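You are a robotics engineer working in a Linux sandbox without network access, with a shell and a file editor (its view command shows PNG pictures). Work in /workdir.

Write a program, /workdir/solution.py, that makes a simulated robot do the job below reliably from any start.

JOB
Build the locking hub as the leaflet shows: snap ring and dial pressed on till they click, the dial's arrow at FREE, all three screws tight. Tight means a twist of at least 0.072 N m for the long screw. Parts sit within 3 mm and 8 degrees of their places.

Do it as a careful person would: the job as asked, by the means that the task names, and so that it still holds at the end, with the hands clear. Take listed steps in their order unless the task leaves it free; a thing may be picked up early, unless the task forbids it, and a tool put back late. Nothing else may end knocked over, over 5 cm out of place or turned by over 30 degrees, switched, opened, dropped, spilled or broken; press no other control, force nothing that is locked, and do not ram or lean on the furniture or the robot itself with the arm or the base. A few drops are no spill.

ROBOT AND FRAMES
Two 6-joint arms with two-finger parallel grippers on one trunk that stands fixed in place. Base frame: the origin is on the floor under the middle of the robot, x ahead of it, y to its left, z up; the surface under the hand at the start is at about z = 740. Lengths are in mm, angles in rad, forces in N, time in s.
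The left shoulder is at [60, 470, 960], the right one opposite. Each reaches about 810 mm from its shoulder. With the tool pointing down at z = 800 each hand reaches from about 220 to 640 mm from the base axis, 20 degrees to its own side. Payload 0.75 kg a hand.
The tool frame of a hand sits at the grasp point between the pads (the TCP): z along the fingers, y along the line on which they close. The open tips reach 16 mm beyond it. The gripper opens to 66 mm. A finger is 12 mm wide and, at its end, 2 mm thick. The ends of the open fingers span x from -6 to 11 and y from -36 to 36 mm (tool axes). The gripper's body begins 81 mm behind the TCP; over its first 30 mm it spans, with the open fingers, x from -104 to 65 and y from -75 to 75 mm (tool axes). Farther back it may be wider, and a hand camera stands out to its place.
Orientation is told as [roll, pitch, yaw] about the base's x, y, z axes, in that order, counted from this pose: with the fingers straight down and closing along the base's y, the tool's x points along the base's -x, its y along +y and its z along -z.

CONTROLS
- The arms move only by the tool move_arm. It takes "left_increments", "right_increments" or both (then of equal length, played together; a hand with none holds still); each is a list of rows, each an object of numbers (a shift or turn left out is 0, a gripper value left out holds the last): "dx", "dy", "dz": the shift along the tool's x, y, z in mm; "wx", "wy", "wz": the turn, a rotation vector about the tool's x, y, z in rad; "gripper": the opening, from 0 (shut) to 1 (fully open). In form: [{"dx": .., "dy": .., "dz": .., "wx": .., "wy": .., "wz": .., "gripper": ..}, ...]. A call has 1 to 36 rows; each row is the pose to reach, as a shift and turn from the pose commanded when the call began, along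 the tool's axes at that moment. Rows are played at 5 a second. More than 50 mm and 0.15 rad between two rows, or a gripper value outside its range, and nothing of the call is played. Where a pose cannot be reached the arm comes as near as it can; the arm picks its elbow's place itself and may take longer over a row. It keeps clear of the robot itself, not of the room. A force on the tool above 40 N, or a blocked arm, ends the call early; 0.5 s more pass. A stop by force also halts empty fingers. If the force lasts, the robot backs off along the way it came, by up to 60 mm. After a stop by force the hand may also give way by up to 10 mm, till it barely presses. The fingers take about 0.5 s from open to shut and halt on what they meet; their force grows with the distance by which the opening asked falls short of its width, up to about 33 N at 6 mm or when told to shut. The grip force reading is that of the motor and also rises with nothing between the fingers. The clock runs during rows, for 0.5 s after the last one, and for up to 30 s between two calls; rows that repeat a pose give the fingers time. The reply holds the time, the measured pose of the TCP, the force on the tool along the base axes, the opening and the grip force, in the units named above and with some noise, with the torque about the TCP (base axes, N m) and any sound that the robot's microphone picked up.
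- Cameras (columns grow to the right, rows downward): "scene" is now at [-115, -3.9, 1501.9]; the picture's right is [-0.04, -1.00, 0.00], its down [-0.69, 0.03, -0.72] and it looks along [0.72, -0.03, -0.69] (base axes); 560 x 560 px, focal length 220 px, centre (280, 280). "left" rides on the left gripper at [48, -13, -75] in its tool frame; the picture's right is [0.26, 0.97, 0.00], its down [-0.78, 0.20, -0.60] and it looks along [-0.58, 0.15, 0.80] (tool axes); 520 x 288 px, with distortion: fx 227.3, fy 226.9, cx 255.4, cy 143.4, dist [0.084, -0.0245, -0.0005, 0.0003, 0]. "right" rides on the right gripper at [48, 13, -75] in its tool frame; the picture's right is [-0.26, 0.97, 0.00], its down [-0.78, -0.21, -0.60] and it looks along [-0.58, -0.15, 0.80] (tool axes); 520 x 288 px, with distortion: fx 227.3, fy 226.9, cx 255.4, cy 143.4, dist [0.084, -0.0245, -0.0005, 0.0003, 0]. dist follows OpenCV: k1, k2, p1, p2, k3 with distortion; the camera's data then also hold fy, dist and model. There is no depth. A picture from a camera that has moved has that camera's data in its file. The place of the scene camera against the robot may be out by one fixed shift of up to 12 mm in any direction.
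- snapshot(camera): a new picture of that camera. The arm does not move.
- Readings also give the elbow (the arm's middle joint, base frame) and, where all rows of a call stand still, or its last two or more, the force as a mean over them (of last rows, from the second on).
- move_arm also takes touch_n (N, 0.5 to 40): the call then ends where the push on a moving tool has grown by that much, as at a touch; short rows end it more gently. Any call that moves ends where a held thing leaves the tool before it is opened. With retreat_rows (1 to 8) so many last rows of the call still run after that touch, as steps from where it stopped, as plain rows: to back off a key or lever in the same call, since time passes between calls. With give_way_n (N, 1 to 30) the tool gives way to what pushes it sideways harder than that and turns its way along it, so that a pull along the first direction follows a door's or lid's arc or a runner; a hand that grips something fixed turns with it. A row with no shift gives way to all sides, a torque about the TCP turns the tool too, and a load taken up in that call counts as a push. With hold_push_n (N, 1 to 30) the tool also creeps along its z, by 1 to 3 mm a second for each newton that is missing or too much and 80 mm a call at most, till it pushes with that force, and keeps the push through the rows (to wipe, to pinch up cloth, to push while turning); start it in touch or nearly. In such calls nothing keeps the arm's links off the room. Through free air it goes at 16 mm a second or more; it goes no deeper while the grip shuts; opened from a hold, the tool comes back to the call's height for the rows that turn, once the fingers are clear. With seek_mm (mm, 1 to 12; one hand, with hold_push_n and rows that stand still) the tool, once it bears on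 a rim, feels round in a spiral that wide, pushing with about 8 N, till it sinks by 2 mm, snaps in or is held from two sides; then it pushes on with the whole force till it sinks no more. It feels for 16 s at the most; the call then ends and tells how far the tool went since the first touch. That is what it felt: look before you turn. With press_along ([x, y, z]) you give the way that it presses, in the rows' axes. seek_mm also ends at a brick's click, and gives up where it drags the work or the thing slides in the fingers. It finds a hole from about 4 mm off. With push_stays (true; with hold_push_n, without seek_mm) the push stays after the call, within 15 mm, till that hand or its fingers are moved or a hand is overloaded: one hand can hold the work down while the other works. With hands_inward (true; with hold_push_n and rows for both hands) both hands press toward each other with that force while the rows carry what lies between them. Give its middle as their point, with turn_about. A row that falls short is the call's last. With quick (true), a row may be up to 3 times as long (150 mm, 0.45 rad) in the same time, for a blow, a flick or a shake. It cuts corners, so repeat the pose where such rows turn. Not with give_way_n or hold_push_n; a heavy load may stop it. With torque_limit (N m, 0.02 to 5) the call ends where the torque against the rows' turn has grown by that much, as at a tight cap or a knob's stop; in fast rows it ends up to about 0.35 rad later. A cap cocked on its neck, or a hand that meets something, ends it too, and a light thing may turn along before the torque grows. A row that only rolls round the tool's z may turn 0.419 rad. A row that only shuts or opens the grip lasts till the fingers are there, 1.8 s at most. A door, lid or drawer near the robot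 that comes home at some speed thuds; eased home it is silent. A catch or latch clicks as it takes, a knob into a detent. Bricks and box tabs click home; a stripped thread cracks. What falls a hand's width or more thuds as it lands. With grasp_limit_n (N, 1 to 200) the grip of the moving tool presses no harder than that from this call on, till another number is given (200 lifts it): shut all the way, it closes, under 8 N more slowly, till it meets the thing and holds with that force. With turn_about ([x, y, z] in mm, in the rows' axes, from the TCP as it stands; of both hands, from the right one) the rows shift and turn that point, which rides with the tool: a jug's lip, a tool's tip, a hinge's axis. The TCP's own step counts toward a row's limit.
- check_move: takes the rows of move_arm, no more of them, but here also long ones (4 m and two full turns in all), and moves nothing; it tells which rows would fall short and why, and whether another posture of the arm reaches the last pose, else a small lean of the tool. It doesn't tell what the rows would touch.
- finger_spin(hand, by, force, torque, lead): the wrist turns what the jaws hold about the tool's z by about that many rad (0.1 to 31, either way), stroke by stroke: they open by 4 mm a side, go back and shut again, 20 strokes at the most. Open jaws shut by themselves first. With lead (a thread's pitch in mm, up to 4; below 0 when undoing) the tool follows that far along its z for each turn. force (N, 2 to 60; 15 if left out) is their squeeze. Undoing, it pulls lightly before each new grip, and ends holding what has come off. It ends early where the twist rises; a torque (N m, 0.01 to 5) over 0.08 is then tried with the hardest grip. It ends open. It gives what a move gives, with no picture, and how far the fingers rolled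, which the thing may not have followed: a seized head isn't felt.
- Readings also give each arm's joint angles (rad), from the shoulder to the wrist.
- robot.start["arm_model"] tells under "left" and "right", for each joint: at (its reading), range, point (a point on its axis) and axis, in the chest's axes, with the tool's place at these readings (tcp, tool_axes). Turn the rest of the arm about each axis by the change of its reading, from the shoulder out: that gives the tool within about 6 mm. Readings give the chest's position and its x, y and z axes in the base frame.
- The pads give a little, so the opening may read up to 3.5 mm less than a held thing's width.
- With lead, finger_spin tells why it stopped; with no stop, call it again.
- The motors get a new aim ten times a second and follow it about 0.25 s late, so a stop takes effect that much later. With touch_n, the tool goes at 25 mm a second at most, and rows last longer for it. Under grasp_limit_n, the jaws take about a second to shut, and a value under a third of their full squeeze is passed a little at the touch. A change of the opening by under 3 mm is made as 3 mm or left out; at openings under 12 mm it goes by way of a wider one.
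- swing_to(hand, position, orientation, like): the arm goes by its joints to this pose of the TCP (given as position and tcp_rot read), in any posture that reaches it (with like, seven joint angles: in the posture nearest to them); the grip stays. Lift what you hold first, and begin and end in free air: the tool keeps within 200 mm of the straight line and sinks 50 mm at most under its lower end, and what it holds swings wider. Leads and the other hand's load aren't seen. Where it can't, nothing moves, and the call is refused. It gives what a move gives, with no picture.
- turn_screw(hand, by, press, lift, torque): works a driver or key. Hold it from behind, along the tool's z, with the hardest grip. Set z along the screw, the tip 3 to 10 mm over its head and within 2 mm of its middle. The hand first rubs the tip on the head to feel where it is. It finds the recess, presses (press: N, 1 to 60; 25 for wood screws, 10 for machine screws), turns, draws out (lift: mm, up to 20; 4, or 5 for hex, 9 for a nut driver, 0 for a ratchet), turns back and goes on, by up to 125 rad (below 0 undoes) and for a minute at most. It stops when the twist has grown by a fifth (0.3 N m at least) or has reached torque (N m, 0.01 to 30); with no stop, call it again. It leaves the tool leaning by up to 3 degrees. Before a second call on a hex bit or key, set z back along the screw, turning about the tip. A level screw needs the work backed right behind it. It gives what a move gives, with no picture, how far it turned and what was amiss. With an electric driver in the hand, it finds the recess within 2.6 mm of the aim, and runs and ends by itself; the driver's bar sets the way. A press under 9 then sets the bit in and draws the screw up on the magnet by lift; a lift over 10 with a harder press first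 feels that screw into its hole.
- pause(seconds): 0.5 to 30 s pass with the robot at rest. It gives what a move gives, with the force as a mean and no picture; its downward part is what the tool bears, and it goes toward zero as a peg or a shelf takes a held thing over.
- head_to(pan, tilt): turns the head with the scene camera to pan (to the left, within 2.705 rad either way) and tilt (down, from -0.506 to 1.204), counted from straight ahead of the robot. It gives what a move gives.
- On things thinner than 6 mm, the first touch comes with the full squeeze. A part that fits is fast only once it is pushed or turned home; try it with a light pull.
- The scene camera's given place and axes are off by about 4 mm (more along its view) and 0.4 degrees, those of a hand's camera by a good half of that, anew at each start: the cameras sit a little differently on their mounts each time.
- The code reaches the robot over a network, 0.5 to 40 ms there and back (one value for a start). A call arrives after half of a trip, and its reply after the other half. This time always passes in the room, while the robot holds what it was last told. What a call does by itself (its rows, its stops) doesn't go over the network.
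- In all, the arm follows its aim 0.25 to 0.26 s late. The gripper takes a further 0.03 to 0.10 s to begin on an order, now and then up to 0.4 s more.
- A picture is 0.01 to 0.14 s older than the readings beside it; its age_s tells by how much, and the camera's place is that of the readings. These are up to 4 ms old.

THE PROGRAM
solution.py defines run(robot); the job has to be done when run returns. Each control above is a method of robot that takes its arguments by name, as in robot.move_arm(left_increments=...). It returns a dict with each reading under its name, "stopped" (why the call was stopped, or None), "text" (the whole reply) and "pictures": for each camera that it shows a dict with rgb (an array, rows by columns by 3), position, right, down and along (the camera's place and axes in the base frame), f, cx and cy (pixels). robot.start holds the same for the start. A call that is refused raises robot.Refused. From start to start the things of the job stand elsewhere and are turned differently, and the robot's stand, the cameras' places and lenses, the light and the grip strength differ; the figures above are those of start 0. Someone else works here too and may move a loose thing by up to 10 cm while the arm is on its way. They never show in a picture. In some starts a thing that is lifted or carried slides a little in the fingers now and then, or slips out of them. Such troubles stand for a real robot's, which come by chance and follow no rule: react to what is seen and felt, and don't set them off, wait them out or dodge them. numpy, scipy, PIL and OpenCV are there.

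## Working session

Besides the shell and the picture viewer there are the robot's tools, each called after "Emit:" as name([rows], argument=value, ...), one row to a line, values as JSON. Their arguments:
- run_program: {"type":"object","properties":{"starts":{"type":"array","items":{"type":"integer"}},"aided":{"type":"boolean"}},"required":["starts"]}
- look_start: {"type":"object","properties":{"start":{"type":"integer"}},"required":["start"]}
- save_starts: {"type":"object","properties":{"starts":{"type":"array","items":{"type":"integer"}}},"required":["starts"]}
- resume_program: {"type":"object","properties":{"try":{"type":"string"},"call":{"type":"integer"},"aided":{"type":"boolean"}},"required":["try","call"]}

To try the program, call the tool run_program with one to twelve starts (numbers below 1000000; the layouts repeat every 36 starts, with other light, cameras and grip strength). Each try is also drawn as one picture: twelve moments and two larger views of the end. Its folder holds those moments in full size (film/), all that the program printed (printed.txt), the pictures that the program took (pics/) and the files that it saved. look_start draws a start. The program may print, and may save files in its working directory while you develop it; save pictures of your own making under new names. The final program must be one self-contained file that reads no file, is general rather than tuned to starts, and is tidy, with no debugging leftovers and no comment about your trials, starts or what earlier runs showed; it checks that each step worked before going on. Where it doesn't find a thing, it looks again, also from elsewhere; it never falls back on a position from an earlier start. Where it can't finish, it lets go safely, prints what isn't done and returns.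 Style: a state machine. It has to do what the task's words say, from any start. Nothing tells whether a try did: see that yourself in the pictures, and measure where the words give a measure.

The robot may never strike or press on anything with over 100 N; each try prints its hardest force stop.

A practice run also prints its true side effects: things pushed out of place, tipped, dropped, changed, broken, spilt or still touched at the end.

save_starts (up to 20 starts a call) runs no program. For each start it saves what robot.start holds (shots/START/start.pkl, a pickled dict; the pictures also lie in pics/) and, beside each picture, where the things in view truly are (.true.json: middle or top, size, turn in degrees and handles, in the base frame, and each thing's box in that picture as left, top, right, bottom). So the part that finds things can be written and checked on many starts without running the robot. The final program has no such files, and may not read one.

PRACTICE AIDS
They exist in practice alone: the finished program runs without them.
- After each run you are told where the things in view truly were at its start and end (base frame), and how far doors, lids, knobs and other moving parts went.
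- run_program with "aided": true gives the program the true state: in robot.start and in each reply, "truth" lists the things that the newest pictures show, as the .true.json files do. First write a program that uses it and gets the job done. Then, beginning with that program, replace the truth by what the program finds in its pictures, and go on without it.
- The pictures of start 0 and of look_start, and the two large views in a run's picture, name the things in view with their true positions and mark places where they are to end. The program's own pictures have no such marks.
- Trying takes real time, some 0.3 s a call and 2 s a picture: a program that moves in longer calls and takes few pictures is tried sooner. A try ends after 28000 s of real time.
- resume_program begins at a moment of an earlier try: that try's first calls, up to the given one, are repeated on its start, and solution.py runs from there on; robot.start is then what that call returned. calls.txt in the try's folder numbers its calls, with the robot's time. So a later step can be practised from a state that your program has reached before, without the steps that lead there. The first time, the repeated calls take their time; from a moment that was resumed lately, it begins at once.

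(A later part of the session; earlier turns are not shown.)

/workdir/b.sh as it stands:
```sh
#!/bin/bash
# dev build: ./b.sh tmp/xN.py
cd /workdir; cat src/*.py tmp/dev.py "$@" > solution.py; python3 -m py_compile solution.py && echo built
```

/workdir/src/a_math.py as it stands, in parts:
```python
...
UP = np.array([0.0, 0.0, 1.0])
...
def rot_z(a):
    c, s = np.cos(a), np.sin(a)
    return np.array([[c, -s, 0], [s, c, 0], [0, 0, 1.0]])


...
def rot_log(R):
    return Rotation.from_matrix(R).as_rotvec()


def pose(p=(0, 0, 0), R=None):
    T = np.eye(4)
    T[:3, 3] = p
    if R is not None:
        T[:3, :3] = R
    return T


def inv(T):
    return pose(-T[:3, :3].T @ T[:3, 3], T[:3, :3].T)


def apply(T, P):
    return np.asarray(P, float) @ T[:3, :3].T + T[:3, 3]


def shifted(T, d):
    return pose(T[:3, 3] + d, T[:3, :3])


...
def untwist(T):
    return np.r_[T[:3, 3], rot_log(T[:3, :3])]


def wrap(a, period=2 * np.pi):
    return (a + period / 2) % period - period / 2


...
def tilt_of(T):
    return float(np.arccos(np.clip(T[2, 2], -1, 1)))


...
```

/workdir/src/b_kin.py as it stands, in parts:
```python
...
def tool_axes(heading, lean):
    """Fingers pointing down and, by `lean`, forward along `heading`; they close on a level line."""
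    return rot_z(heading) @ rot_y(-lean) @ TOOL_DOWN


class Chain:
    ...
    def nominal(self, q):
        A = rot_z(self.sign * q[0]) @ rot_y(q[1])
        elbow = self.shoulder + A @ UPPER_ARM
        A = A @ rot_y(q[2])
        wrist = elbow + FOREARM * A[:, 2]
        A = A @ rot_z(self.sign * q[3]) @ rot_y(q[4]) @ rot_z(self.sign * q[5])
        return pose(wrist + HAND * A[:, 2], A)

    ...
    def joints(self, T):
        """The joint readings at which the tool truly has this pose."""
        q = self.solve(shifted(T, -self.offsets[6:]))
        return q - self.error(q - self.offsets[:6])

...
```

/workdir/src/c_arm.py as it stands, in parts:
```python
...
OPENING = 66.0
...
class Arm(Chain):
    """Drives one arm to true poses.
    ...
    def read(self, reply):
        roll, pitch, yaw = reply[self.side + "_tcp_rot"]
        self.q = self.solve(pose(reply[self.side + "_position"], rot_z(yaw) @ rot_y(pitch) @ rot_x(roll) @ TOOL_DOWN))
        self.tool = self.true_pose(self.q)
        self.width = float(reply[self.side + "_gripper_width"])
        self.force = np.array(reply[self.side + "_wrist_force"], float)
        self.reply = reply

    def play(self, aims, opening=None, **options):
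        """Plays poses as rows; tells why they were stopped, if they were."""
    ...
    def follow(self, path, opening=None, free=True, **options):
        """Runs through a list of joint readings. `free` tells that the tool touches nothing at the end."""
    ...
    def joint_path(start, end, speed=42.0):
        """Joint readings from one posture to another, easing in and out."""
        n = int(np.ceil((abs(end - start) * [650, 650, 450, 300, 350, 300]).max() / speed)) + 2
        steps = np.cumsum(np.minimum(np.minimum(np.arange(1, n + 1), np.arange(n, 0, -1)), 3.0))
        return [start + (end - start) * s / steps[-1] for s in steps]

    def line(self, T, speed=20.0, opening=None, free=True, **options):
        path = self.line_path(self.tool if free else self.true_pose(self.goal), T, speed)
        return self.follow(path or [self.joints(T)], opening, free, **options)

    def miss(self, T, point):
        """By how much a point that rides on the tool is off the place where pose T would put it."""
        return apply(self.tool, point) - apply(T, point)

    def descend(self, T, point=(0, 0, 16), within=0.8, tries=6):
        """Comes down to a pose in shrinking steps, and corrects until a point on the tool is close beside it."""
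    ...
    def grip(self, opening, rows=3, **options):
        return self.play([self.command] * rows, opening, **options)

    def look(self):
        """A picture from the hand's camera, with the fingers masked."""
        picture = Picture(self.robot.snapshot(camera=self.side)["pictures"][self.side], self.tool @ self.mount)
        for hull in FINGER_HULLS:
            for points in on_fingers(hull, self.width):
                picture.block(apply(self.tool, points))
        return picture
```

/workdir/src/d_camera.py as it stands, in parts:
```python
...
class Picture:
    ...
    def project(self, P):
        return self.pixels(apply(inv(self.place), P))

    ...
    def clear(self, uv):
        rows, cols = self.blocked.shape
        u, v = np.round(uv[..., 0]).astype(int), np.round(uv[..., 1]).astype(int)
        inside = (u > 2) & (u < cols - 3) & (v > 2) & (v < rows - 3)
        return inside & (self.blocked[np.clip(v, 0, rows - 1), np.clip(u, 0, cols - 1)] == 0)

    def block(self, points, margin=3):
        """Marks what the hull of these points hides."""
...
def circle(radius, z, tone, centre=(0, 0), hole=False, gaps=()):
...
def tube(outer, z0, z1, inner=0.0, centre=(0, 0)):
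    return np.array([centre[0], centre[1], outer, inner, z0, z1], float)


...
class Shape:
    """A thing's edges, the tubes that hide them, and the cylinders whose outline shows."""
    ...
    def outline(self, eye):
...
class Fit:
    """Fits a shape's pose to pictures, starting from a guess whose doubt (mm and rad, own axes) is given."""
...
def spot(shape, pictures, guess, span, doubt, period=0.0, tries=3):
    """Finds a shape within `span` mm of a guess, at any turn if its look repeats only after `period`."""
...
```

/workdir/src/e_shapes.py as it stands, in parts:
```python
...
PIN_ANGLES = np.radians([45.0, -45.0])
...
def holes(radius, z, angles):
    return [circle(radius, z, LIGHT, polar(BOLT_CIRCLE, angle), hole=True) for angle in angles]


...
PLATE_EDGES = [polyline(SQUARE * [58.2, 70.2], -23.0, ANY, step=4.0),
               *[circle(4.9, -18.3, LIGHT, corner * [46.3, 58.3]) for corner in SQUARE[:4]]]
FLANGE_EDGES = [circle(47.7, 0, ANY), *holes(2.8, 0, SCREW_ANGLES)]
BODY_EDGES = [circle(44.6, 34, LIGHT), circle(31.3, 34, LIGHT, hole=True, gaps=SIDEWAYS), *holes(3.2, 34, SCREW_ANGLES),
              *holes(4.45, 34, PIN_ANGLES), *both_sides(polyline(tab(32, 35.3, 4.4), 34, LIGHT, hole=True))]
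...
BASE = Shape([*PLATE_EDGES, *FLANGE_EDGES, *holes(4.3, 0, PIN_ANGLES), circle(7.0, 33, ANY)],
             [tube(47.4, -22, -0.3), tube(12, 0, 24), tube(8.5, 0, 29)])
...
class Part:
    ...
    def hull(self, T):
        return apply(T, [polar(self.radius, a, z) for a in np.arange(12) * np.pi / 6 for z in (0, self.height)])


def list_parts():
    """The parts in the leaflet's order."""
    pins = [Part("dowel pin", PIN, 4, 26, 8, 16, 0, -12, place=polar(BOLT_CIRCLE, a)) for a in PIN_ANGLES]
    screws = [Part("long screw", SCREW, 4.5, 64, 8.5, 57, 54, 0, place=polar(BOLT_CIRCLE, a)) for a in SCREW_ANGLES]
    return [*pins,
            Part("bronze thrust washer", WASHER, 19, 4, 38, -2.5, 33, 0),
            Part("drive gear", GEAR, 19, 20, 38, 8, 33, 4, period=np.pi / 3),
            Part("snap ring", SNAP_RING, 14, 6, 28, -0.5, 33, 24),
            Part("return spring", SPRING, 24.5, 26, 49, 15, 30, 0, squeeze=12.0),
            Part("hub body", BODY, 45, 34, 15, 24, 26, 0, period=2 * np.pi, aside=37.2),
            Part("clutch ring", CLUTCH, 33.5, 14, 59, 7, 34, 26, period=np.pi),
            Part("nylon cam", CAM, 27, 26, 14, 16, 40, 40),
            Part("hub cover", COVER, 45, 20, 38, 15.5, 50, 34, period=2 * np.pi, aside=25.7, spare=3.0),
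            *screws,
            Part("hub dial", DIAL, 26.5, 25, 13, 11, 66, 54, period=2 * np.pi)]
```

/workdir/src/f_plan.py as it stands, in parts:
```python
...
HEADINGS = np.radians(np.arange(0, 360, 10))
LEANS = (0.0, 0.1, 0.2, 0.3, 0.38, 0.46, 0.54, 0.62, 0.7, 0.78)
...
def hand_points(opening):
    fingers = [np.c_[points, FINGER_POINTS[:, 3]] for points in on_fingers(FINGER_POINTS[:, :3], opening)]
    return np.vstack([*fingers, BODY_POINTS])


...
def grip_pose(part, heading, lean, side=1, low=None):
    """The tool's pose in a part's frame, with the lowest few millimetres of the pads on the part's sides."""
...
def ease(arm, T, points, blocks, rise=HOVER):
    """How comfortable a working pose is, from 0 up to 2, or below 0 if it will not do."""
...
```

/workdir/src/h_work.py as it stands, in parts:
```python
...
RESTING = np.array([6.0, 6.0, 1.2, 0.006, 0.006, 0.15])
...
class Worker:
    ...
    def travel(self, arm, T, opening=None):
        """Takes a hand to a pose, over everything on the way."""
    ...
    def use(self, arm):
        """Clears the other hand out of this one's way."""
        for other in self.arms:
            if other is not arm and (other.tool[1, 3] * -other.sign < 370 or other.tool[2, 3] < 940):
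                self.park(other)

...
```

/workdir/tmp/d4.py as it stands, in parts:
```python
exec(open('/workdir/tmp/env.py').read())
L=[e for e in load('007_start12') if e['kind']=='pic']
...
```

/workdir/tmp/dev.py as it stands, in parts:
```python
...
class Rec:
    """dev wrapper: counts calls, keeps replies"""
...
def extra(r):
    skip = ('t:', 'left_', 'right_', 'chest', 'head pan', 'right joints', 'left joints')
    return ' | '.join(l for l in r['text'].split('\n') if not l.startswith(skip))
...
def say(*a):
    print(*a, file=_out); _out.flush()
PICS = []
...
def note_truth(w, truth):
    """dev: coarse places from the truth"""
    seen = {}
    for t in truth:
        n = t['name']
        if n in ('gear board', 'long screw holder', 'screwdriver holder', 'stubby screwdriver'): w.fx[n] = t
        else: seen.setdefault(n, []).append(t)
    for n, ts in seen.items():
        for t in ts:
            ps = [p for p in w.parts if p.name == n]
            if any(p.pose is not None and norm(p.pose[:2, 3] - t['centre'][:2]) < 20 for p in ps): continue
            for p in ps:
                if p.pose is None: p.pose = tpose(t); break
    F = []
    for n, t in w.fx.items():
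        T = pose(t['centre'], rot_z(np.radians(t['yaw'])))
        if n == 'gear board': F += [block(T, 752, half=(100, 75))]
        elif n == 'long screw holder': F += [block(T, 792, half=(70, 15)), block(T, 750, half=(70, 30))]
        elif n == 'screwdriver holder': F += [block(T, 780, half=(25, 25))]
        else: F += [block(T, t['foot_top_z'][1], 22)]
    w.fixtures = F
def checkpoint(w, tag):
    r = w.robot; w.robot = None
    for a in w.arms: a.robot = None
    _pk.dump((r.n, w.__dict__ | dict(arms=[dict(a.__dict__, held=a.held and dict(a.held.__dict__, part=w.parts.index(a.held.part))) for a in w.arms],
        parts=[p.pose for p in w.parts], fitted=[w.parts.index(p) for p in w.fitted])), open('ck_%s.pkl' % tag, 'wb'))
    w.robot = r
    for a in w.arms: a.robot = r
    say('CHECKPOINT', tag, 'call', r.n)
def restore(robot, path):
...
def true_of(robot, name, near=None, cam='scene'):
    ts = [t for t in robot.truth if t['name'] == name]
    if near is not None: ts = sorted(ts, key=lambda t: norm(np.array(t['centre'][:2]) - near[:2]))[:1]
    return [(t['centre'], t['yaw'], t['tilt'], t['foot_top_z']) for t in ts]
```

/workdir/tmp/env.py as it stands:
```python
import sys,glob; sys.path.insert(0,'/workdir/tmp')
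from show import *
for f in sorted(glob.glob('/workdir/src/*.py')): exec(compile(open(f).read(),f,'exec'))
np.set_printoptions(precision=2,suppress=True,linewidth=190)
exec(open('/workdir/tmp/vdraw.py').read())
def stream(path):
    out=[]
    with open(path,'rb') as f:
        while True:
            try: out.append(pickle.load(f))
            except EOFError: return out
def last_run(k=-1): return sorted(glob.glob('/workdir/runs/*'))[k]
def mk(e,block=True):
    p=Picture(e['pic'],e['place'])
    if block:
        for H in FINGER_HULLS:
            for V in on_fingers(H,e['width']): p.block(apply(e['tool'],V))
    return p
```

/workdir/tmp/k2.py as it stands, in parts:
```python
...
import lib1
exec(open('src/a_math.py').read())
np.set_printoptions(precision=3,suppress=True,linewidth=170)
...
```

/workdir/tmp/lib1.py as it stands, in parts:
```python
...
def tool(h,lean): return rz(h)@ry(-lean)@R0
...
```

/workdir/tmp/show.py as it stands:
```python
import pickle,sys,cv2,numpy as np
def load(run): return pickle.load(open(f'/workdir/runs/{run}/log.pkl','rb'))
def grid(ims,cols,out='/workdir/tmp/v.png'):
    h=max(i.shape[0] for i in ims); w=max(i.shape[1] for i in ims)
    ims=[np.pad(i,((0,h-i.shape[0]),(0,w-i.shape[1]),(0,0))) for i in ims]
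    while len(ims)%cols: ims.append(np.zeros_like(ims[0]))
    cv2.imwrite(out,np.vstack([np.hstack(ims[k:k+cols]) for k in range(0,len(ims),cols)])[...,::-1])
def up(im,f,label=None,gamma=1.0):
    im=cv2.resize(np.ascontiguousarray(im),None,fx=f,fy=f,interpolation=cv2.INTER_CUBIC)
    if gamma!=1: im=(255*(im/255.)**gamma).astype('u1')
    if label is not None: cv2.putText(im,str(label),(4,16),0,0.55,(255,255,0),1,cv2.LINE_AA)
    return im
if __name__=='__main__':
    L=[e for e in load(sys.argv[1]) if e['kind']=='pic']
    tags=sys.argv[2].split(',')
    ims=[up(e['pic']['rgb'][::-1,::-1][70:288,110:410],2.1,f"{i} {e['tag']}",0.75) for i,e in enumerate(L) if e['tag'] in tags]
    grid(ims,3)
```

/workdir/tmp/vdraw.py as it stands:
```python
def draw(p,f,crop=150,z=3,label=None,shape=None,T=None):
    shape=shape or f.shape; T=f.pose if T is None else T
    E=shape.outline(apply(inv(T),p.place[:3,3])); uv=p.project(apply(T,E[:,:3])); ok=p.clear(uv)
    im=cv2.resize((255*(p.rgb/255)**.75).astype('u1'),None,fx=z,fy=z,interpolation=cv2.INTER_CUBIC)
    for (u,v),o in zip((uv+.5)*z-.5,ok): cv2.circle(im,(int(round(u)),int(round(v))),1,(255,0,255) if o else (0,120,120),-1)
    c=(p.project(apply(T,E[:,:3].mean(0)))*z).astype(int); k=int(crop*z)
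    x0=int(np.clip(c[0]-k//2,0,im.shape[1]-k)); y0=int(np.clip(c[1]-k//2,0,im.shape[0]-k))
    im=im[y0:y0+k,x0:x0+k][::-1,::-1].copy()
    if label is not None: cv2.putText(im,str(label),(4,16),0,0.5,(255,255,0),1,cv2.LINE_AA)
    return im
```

View /workdir/tmp/v.png

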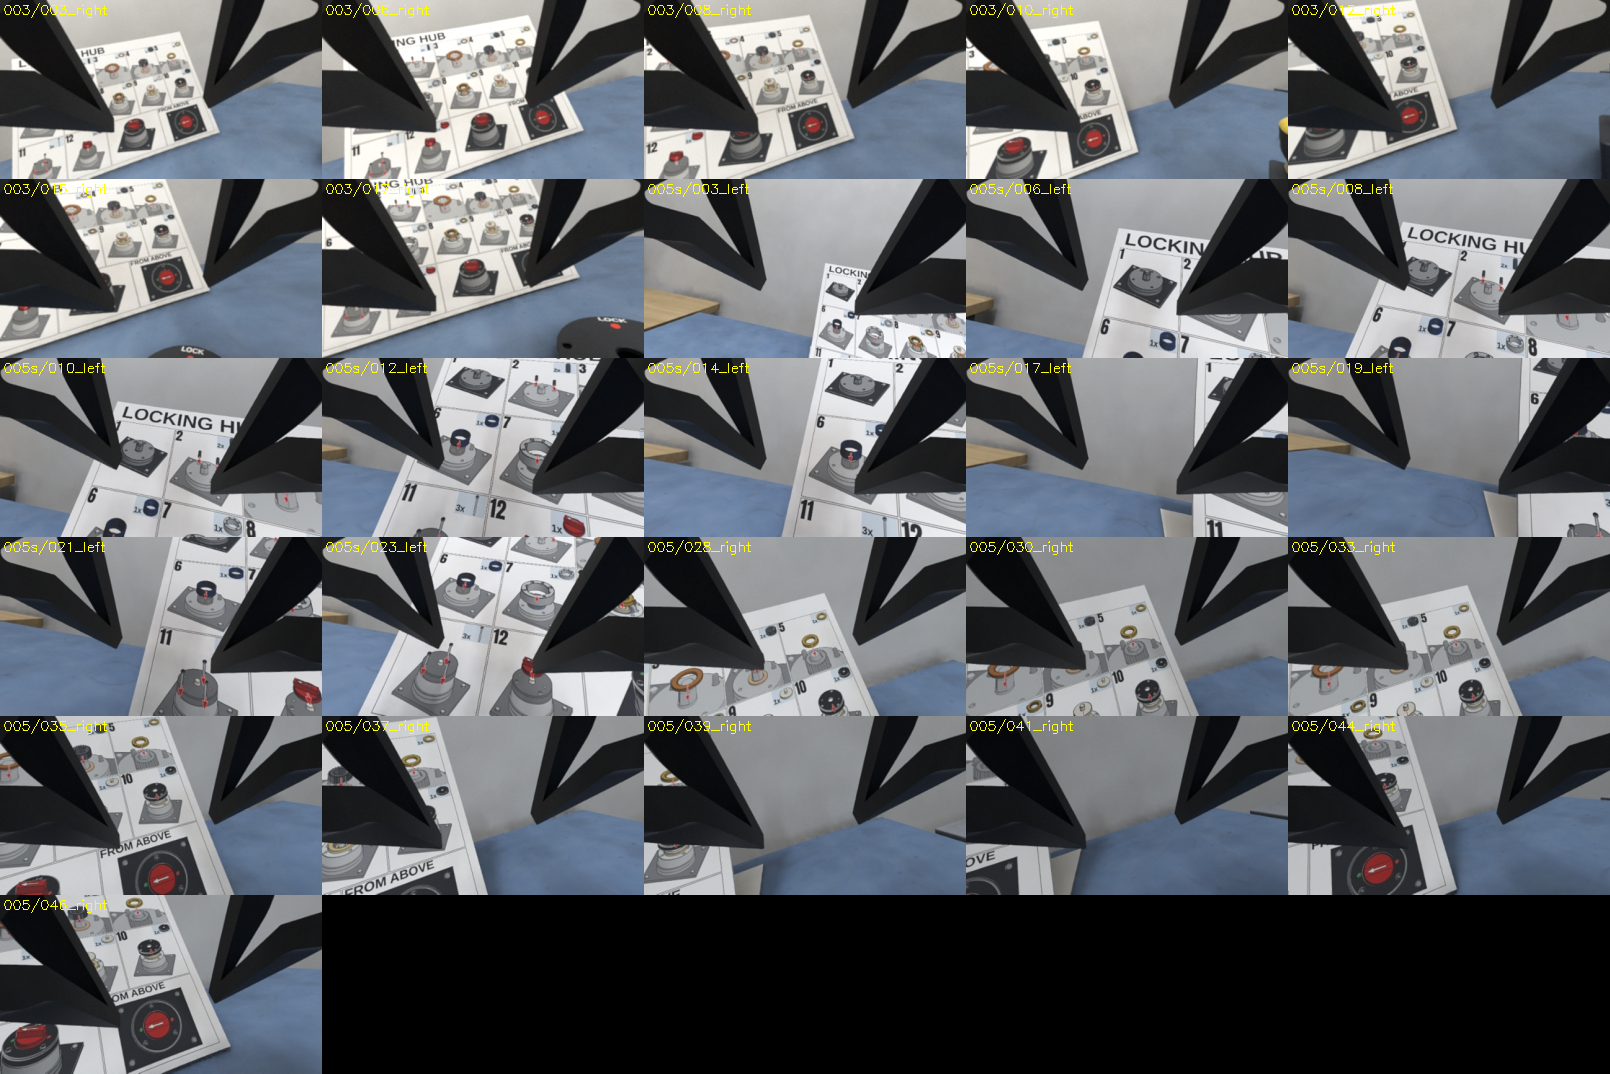

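```bash
cd /workdir && python3 - <<'E'
import re
s=open('src/a_math.py').read()
s=s.replace('''def wrap(a,''','''def adjoint(T):
    """Carries small motions from the axes of frame T into the axes that T is given in."""
    R = T[:3, :3]
    return np.block([[R, np.cross(T[:3, 3], R.T).T], [np.zeros((3, 3)), R]])


def wrap(a,''')
open('src/a_math.py','w').write(s)
E
cat > tmp/m1.py <<'E'


class Hold:
    """A part in a hand, with its pose in the tool's frame."""

    def __init__(self, part, pose, width):
        self.part, self.pose, self.width = part, pose, width

PINCH = np.array([3.0, 0.0, 14.0])
IN_HAND = np.array([1.5, 0.4, 1.5, 0.015, 0.06, 0.03])

def grips(part, leans=LEANS):
    return [(heading, lean, side) for lean in leans for heading in HEADINGS for side in ((1, -1) if part.aside else (1,))
            if all(abs(wrap(heading - middle, np.pi)) > half for middle, half in part.avoid)]

def direct(w, part, arms=None, leans=LEANS):
    blocks = w.blocks(part); best = []
    home = w.base @ part.home
    for arm in arms or w.arms:
        pts = hand_points(part.opening); pts2 = hand_points(part.span + 4)
        cache = {}
        def at_home(h, lean, side):
            key = (round(np.degrees(h)) % 360, lean, side)
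            if key not in cache: cache[key] = ease(arm, home @ grip_pose(part, h, lean, side), pts2, blocks[:2] if part.loose_check else blocks)
            return cache[key]
        for h, lean, side in grips(part, leans):
            G = grip_pose(part, h, lean, side)
            e1 = ease(arm, part.pose @ G, pts, blocks)
            if e1 < 0: continue
            period = part.period or np.radians(10)
            e2, turn = max((at_home(h + t, lean, side), t) for t in np.arange(0, 6.28, period))
            if e2 >= 0: best.append((min(e1, e2) + 0.3 * max(e1, e2) - 0.8 * lean ** 2, arm, G, turn, (h, lean, side, e1, e2)))
    best.sort(key=lambda b: -b[0])
    return best

def pick(w, arm, part, G):
    w.use(arm)
    T = part.pose @ G
    view = shifted(T, -28 * T[:3, 2] + UP * (part.height - part.low + 4))
    w.travel(arm, view, OPENING)
    picture = arm.look()
    fit = spot(part.shape, [picture], part.pose, 20, RESTING * [1, 1, 1.5, 1, 1, 1], 0.0)
    say('pick', part.name, 'pic', picture.index, 'score %.2f' % fit.score, untwist(inv(part.pose) @ fit.pose), 'truth', true_of(w.robot, part.name, part.pose[:3, 3]))
    part.pose = fit.pose
    T = part.pose @ G
    arm.line(shifted(T, UP * (part.height - part.low + 10)), 12.0, part.opening)
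    arm.descend(T, PINCH)
    say('  miss', arm.miss(T, PINCH))
    before = arm.tool.copy()
    arm.grip(0, grasp_limit_n=part.squeeze)
    say('  width', arm.width, 'force', arm.reply[arm.side + '_finger_force'], 'moved', untwist(inv(before) @ arm.tool))
    held = inv(arm.tool) @ part.pose
    if not part.aside: held[1, 3] -= apply(held, [0, 0, part.low + 2])[1]
    arm.held = Hold(part, held, arm.width); part.pose = None
    arm.line(shifted(arm.tool, UP * 30), 8.0)
    check(w, arm)

def check(w, arm, picture=None):
    picture = picture or arm.look(); h = arm.held
    A = adjoint(inv(h.pose) @ pose(PINCH))
    doubt = A @ np.diag(IN_HAND ** 2) @ A.T
    doubt[5, 5] += 0.05 ** 2
    fit = Fit(h.part.shape, [picture], arm.tool @ h.pose, doubt)
    new = inv(arm.tool) @ fit.pose
    say('  hand pic', picture.index, 'score %.2f' % fit.score, 'seen', fit.seen, 'width', arm.width, 'moved', untwist(inv(h.pose) @ new) * [1, 1, 1, 57.3, 57.3, 57.3], 'sd', np.sqrt(np.diag(fit.covariance)) * [1, 1, 1, 57.3, 57.3, 57.3],
        'at', fit.pose[:3, 3], 'tilt %.1f' % np.degrees(tilt_of(fit.pose)), 'truth', true_of(w.robot, h.part.name, fit.pose[:3, 3]))
    PICS[-1]['held'] = (w.parts.index(h.part), new)
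    with open('fits.pkl', 'ab') as f: _pk.dump((picture.index, w.parts.index(h.part), fit.pose), f)
    h.pose = new
    return picture

def assembly(w):
    names = [p.name for p in w.fitted]
    tubes = list(BASE.tubes) + [tube(p.radius, p.home[2, 3], p.home[2, 3] + p.height - 0.3, centre=p.home[:2, 3]) for p in w.fitted]
    edges = [*PLATE_EDGES]
    if 'hub body' not in names:
        edges += [*FLANGE_EDGES, *holes(4.3, 0, PIN_ANGLES[names.count('dowel pin'):])]
    elif 'hub cover' not in names: edges += BODY_EDGES
    return Shape(edges, tubes)

def bring(w, arm, turn, above=14):
    h = arm.held; part = h.part
    goal = w.base @ part.home @ pose(R=rot_z(turn))
    hover = shifted(goal, UP * (part.entry - part.home[2, 3] + above))
    w.travel(arm, hover @ inv(h.pose))
    picture = check(w, arm)
    picture.block(part.hull(arm.tool @ h.pose))
    fit = Fit(assembly(w), [picture], w.base, [1.5, 1.5, 1.5, 0.008, 0.008, 0.008], (5, 3, 2))
    say('  base score %.2f' % fit.score, 'seen', fit.seen, untwist(inv(w.base) @ fit.pose) * [1, 1, 1, 57.3, 57.3, 57.3])
    with open('fits.pkl', 'ab') as f: _pk.dump((picture.index, -1, fit.pose), f)
    return fit.pose @ part.home @ pose(R=rot_z(turn))

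def sink(w, arm, goal, steps, show=True):
    """goal: part pose at seat"""
    h = arm.held; part = h.part; tip = h.pose[:3, 3]
    at = lambda z: shifted(goal, UP * (z - part.home[2, 3])) @ inv(h.pose)
    arm.descend(at(part.entry + 3), tip, 0.5)
    say('  over', arm.miss(at(part.entry + 3), tip))
    z = part.entry + 3
    for step in steps:
        z -= step
        r = arm.line(at(z), 3.0, free=False)
        m = arm.miss(at(z), tip)
        say('   z %.1f -> %.1f' % (z, z + m[2]), 'lat', m[:2], 'rot', np.degrees(rot_log(arm.tool[:3, :3] @ at(z)[:3, :3].T)), 'F', arm.force, 'w', arm.width, extra(arm.reply)[:80], r or '')
        if r or m[2] > 6: break
    return z + m[2]

def release(w, arm, goal, spare=6):
    h = arm.held; part = h.part
    arm.follow([arm.q], free=False)
    arm.grip(min(part.span + spare, OPENING), 4); arm.held = None
    part.pose = goal; w.fitted.append(part)
    arm.line(shifted(arm.tool, UP * 30), 8.0)
    arm.line(shifted(arm.tool, -20 * arm.tool[:3, 2]), 12.0, OPENING)
    picture = arm.look()
    fit = Fit(part.shape, [picture], goal, [1.5, 1.5, 4, 0.03, 0.03, 0.1])
    with open('fits.pkl', 'ab') as f: _pk.dump((picture.index, w.parts.index(part), fit.pose), f)
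    say('  after pic', picture.index, 'score %.2f' % fit.score, untwist(inv(goal) @ fit.pose) * [1, 1, 1, 57.3, 57.3, 57.3], 'truth', true_of(w.robot, part.name, goal[:3, 3]), 'goal', goal[:3, 3])

def prep(w):
    for p in w.parts:
        p.avoid = {'hub body': [(0, 0.45)], 'clutch ring': [(0, 0.45)]}.get(p.name, [])
        p.loose_check = p.name in ('hub body', 'hub cover', 'clutch ring', 'snap ring', 'bronze thrust washer', 'long screw', 'hub dial')

def do(w, k, steps):
    part = w.parts[k]
    plans = direct(w, part)
    _, arm, G, turn, info = plans[0]
    say('PLAN', part.name, arm.side, np.array(info), round(turn, 2), len(plans))
    pick(w, arm, part, G)
    goal = bring(w, arm, turn)
    z = sink(w, arm, goal, steps)
    check(w, arm)
    release(w, arm, goal)
    checkpoint(w, 'p%d' % k)
E
cat > tmp/x4.py <<'E'
def run(robot):
    robot=Rec(robot); w=restore(robot,'/workdir/runs/013_start9/ck_cal.pkl'); prep(w)
    do(w,0,[3]*8)
    do(w,1,[3]*8)
E
./b.sh tmp/m1.py tmp/x4.py; tail -3 runs/013_start9/calls.txt; cat runs/013_start9/dbg.txt
```

```text
built
23 46.6 s move_arm
24 46.7 s snapshot
25 47.8 s move_arm
0.9952222442497951
0.9792471771589606
base left 0 0.87 [-4.95  7.19 -5.28  0.06 -0.02 -0.01]
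base left 1 0.64 [-1.64  2.29 -0.23  0.    0.01 -0.02]
base left 2 0.81 [-0.48  0.87  0.52 -0.01 -0.   -0.01]
base left 3 0.81 [ 0.3  -0.07 -0.4   0.   -0.01  0.01]
base left 4 0.76 [ 0.2  -0.18 -0.05 -0.    0.   -0.  ]
offsets [-2.02  0.33 -2.66  5.28 -0.41 -1.12 -1.56  0.35 -3.02]
base right 5 0.65 [-8.64 -3.6   3.8   0.07  0.04 -0.1 ]
base right 6 0.73 [ 4.7  -1.72 -0.78  0.01  0.    0.  ]
base right 7 0.83 [ 1.92  2.02 -0.62  0.01 -0.    0.  ]
base right 8 0.79 [ 0.09 -0.37 -0.28  0.01  0.    0.  ]
base right 9 0.78 [ 0.83  0.33 -0.71  0.01 -0.   -0.  ]
offsets [ 2.3   1.76 -0.37 -8.38  1.52 -4.4  12.11  5.76  9.25]
[('dowel pin', True), ('dowel pin', True), ('bronze thrust washer', True), ('drive gear', True), ('snap ring', True), ('return spring', True), ('hub body', True), ('clutch ring', True), ('nylon cam', True), ('hub cover', True), ('long screw', True), ('long screw', True), ('long screw', True), ('hub dial', True)] dict_keys(['gear board', 'long screw holder', 'stubby screwdriver', 'screwdriver holder'])
CHECKPOINT cal call 25
```

Emit:
resume_program(try="013_start9", call=25, aided=true)

```text
start 9: the program crashed; ended at 77 s after 28 calls; force stops 0; side effects: none; picture: runs/014_start9/film.png
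truly, at the start (base frame, mm): dowel pin middle [529.0, 403.0, 753.0], turned 177.0 degrees; dowel pin middle [682.0, 215.0, 753.0], turned 69.0 degrees; bronze thrust washer middle [436.0, 285.0, 766.0], turned -92.0 degrees; drive gear middle [412.0, 28.0, 750.0], turned -52.0 degrees; return spring middle [472.0, 133.0, 753.0], turned 32.0 degrees; hub body middle [451.0, -184.0, 757.0], turned -75.0 degrees; clutch ring middle [405.0, -306.0, 747.0], turned 58.0 degrees; nylon cam middle [590.0, -383.0, 753.0], turned 74.0 degrees; hub cover middle [661.0, -126.0, 750.0], turned 86.0 degrees; snap ring middle [429.0, 216.0, 767.0], turned -92.0 degrees; long screw middle [597.0, 320.0, 784.0], turned -85.0 degrees; long screw middle [601.0, 280.0, 784.0], turned -85.0 degrees; long screw middle [604.0, 240.0, 784.0], turned -85.0 degrees; hub dial middle [519.0, -293.0, 752.0], turned -135.0 degrees; gear board middle [470.0, 274.0, 753.0], turned -92.0 degrees; long screw holder middle [601.0, 280.0, 766.0], turned -85.0 degrees
truly, at the end (base frame, mm): dowel pin middle [577.0, 56.0, 774.0], turned -138.0 degrees; bronze thrust washer middle [436.0, 285.0, 766.0], turned -92.0 degrees; drive gear middle [412.0, 28.0, 750.0], turned -52.0 degrees; return spring middle [472.0, 133.0, 753.0], turned 32.0 degrees; hub body middle [451.0, -184.0, 757.0], turned -75.0 degrees; clutch ring middle [405.0, -306.0, 747.0], turned 58.0 degrees; nylon cam middle [590.0, -383.0, 753.0], turned 74.0 degrees; hub cover middle [661.0, -126.0, 750.0], turned 86.0 degrees; snap ring middle [429.0, 216.0, 767.0], turned -92.0 degrees; hub dial middle [519.0, -293.0, 752.0], turned -135.0 degrees; long screw holder middle [601.0, 280.0, 766.0], turned -85.0 degrees; gear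 board middle [470.0, 274.0, 753.0], turned -92.0 degrees; hub leaflet middle [876.0, -2.0, 873.0], turned -95.0 degrees; stubby screwdriver middle [639.0, -283.0, 794.0], turned -83.0 degrees; screwdriver holder middle [637.0, -279.0, 760.0], turned -77.0 degrees
Traceback (most recent call last):
  File "solution.py", line 1070, in run
    do(w,1,[3]*8)
    ~~^^^^^^^^^^^
  File "solution.py", line 1059, in do
    _, arm, G, turn, info = plans[0]
                            ~~~~~^^^
IndexError: list index out of range
```

```bash
cd /workdir && cat runs/014_start9/dbg.txt; tail -4 runs/014_start9/calls.txt; head -3 runs/014_start9/calls.txt
cat > tmp/fv.py <<'E'
# view fits of a run: fv.py run [idx,...] [crop]
exec(open('/workdir/tmp/env.py').read())
run=last_run() if sys.argv[1]=='-' else '/workdir/runs/'+sys.argv[1]
P=stream(run+'/pics.pkl'); F=stream(run+'/fits.pkl') if glob.glob(run+'/fits.pkl') else []
idx=[int(x) for x in sys.argv[2].split(',')] if len(sys.argv)>2 and sys.argv[2]!='all' else range(len(P))
crop=int(sys.argv[3]) if len(sys.argv)>3 else 200
parts=list_parts(); ims=[]; z=520/crop
for i in idx:
    p=mk(P[i]); im=cv2.resize((255*(p.rgb/255)**.7).astype('u1'),None,fx=z,fy=z,interpolation=cv2.INTER_CUBIC); c=None
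    for j,k,T in F:
        if j==i and '-n' not in sys.argv:
            sh=BASE if k<0 else parts[k].shape
            E=sh.outline(apply(inv(T),p.place[:3,3])); uv=p.project(apply(T,E[:,:3])); ok=p.clear(uv)
            for (u,v),o in zip((uv+.5)*z-.5,ok):
                if o: cv2.circle(im,(int(round(u)),int(round(v))),0 if k<0 else 1,(255,0,255),-1)
    c=(p.project(apply(P[i]['tool'],[0,0,25]))*z).astype(int); k=520
    x0=int(np.clip(c[0]-k//2,0,im.shape[1]-k)); y0=int(np.clip(c[1]-k//2,0,im.shape[0]-k))
    im=im[y0:y0+k,x0:x0+k][::-1,::-1].copy(); cv2.putText(im,str(i),(4,16),0,0.6,(255,255,0),1,cv2.LINE_AA); ims.append(im)
grid(ims,3)
E
python3 tmp/fv.py - all 150
```

```text
PLAN dowel pin left [0.   0.54 1.   2.   1.71] 5.59 145
pick dowel pin pic 0 score 0.82 [-2.06  8.96 -0.63  0.   -0.    0.16] truth [([529.0, 403.0, 753.0], 177.0, 0, [740.0, 766.0])]
  miss [ 0.04  0.74 -0.12]
  width 6.5 force 28.1 moved [-0.6  -0.03  0.46 -0.   -0.   -0.  ]
  hand pic 1 score 0.48 seen 37 width 6.5 moved [ 1.84 -0.2   0.03 -0.21 -2.12  0.2 ] sd [1.12 0.34 0.76 0.97 2.44 3.21] at [538.56 401.39 769.11] tilt 2.5 truth [([529.0, 401.0, 782.0], 176.0, 1, [769.0, 796.0])]
  hand pic 2 score 0.87 seen 34 width 6.5 moved [ 2.14  0.17  0.7   0.27 -2.04 -0.21] sd [1.12 0.24 1.05 0.84 2.94 3.21] at [579.54  61.83 779.58] tilt 1.7 truth [([570.0, 63.0, 794.0], -140.0, 3, [781.0, 807.0])]
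  base score 0.75 seen 135 [ 0.37  0.06 -0.11 -0.27  0.19 -0.05]
  over [ 0.24  0.34 -0.58]
   z 0.0 -> -1.0 lat [-0.71  1.2 ] rot [0.2  0.25 0.03] F [-9.7  7.8  3.6] w 6.5  
   z -3.0 -> -1.0 lat [-0.53  1.07] rot [ 0.12  0.15 -0.07] F [-3.6  3.4  3.6] w 6.5  
   z -6.0 -> -1.1 lat [-0.13  0.33] rot [ 0.01  0.03 -0.06] F [-5.7  5.7  5.7] w 6.5  
   z -9.0 -> -1.2 lat [ 0.69 -0.2 ] rot [-0.13 -0.14  0.06] F [-6.6  6.2  7.2] w 6.5  
  hand pic 3 score 0.78 seen 35 width 6.5 moved [-0.08  0.19 -0.29  0.23  0.16 -0.16] sd [1.1  0.26 1.03 0.9  2.93 3.24] at [579.62  61.49 768.16] tilt 0.1 truth [([571.0, 63.0, 783.0], -141.0, 5, [769.0, 796.0])]
  after pic 4 score 0.37 [-0.09 -0.61 -0.64  0.39 -0.02  0.  ] truth [([577.0, 56.0, 774.0], -138.0, 89, [769.0, 779.0])] goal [578.87  61.49 757.67]
CHECKPOINT p0 call 53
50 74.3 s move_arm
51 75.7 s move_arm
52 77.1 s move_arm
53 77.1 s snapshot
1 3.4 s move_arm
2 6.5 s move_arm
3 6.5 s snapshot
```

View /workdir/tmp/v.png

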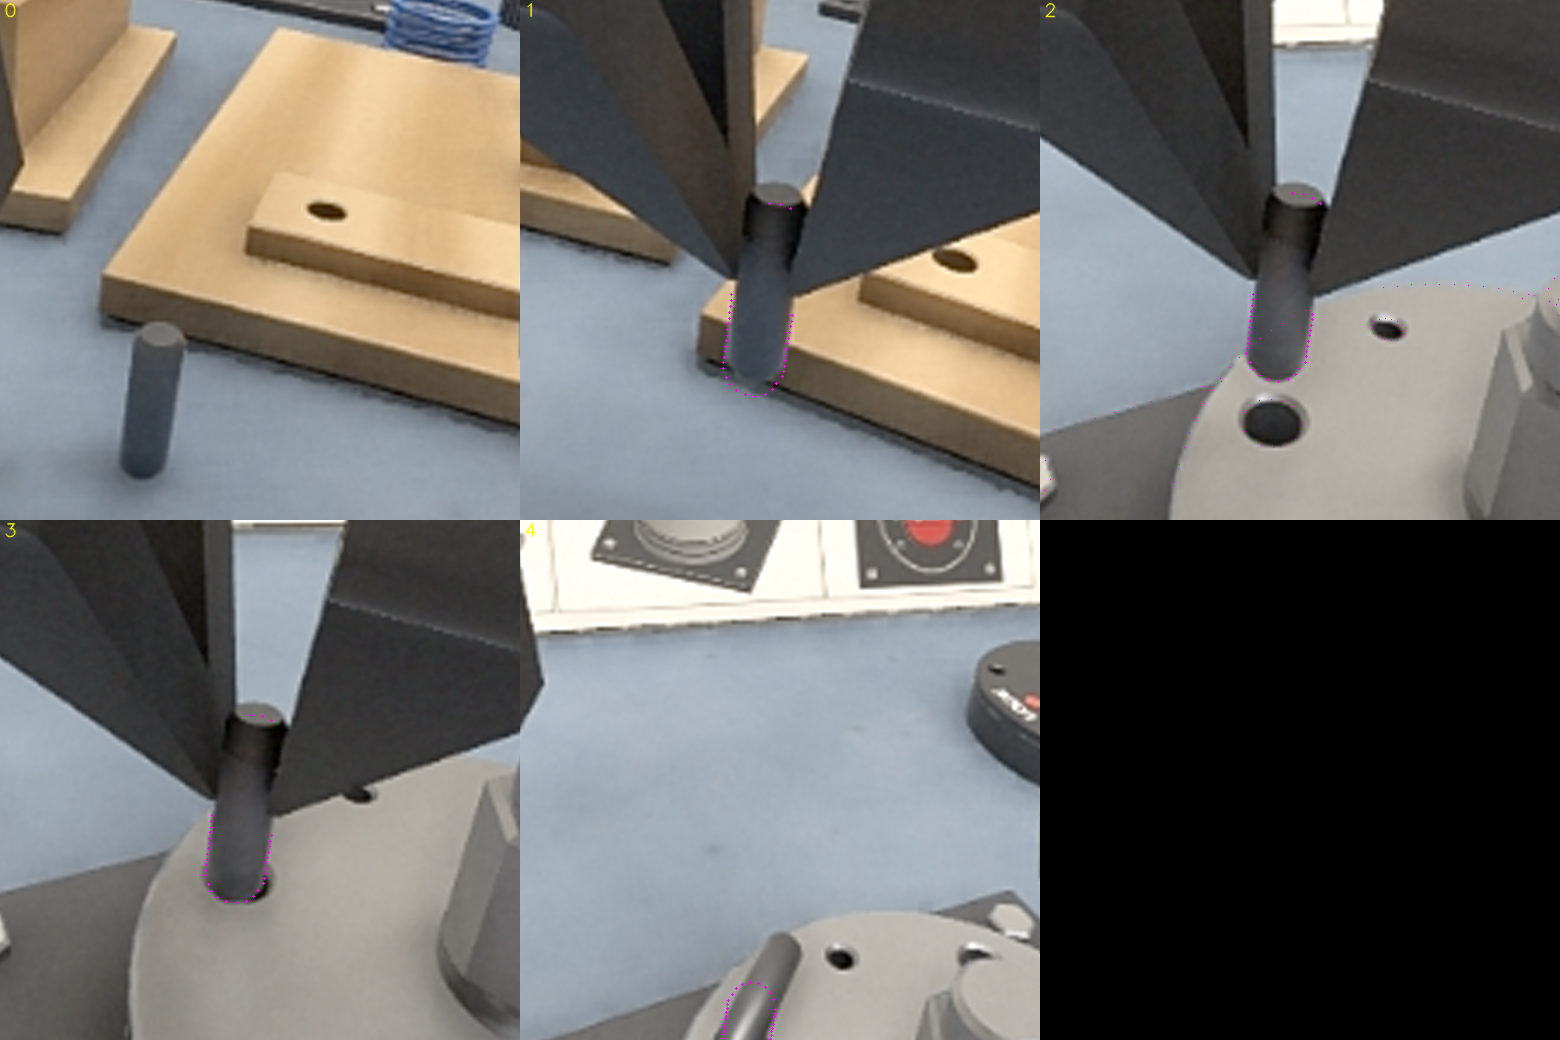

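```bash
cd /workdir
cat > tmp/x5.py <<'E'
def run(robot):
    robot=Rec(robot); rng=np.random.default_rng(1); out=[]
    arm=Arm(robot,'left'); out.append((arm.command.copy(),{k:v for k,v in robot.start.items() if k not in('pictures','truth')},0,'start'))
    def go(qs,tag):
        r=arm.play([arm.nominal(q) for q in qs]); out.append((arm.command.copy(),dict(arm.reply),len(qs),tag))
    q=arm.q.copy()
    go([q]*4,'still')
    for T in (pose([540,60,860],tool_axes(-0.1,0.5)),pose([420,300,830],tool_axes(0.3,0.0))):
        g=arm.joints(T); go(arm.joint_path(q,g),'travel'); q=g
        go([q]*5,'still'); go([q]*5,'still')
        for j in range(6):
            amp=[0.004,0.012,0.008,0.008,0.008,0.008][j]
            for k in (1,2,3,4,3,2,1,0,-1,-2,-1,0):
                d=np.zeros(6); d[j]=amp*k*0.75; go([q+d]*3,'j%d'%j)
        for k in range(15):
            go([q+rng.normal(size=6)*0.015]*3,'rand')
    _pk.dump(out,open('fr.pkl','wb'))
E
./b.sh tmp/x5.py
```

```text
built
```

Emit:
run_program(starts=[9], aided=true)

```text
start 9: the program ran to its end; ended at 206 s after 181 calls; force stops 0; side effects: none; picture: runs/015_start9/film.png
truly, at the start (base frame, mm): dowel pin middle [529.0, 403.0, 753.0], turned 177.0 degrees; dowel pin middle [682.0, 215.0, 753.0], turned 69.0 degrees; bronze thrust washer middle [436.0, 285.0, 766.0], turned -92.0 degrees; drive gear middle [412.0, 28.0, 750.0], turned -52.0 degrees; return spring middle [472.0, 133.0, 753.0], turned 32.0 degrees; hub body middle [451.0, -184.0, 757.0], turned -75.0 degrees; clutch ring middle [405.0, -306.0, 747.0], turned 58.0 degrees; nylon cam middle [590.0, -383.0, 753.0], turned 74.0 degrees; hub cover middle [661.0, -126.0, 750.0], turned 86.0 degrees; snap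 ring middle [429.0, 216.0, 767.0], turned -92.0 degrees; long screw middle [597.0, 320.0, 784.0], turned -85.0 degrees; long screw middle [601.0, 280.0, 784.0], turned -85.0 degrees; long screw middle [604.0, 240.0, 784.0], turned -85.0 degrees; hub dial middle [519.0, -293.0, 752.0], turned -135.0 degrees; gear board middle [470.0, 274.0, 753.0], turned -92.0 degrees; long screw holder middle [601.0, 280.0, 766.0], turned -85.0 degrees
truly, at the end (base frame, mm): dowel pin middle [529.0, 403.0, 753.0], turned 177.0 degrees; dowel pin middle [682.0, 215.0, 753.0], turned 69.0 degrees; bronze thrust washer middle [436.0, 285.0, 766.0], turned -92.0 degrees; drive gear middle [412.0, 28.0, 750.0], turned -52.0 degrees; return spring middle [472.0, 133.0, 753.0], turned 32.0 degrees; hub body middle [451.0, -184.0, 757.0], turned -75.0 degrees; clutch ring middle [405.0, -306.0, 747.0], turned 58.0 degrees; nylon cam middle [590.0, -383.0, 753.0], turned 74.0 degrees; hub cover middle [661.0, -126.0, 750.0], turned 86.0 degrees; snap ring middle [429.0, 216.0, 767.0], turned -92.0 degrees; long screw middle [597.0, 320.0, 784.0], turned -85.0 degrees; long screw middle [601.0, 280.0, 784.0], turned -85.0 degrees; long screw middle [604.0, 240.0, 784.0], turned -85.0 degrees; hub dial middle [519.0, -293.0, 752.0], turned -135.0 degrees; gear board middle [470.0, 274.0, 753.0], turned -92.0 degrees; long screw holder middle [601.0, 280.0, 766.0], turned -85.0 degrees
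```

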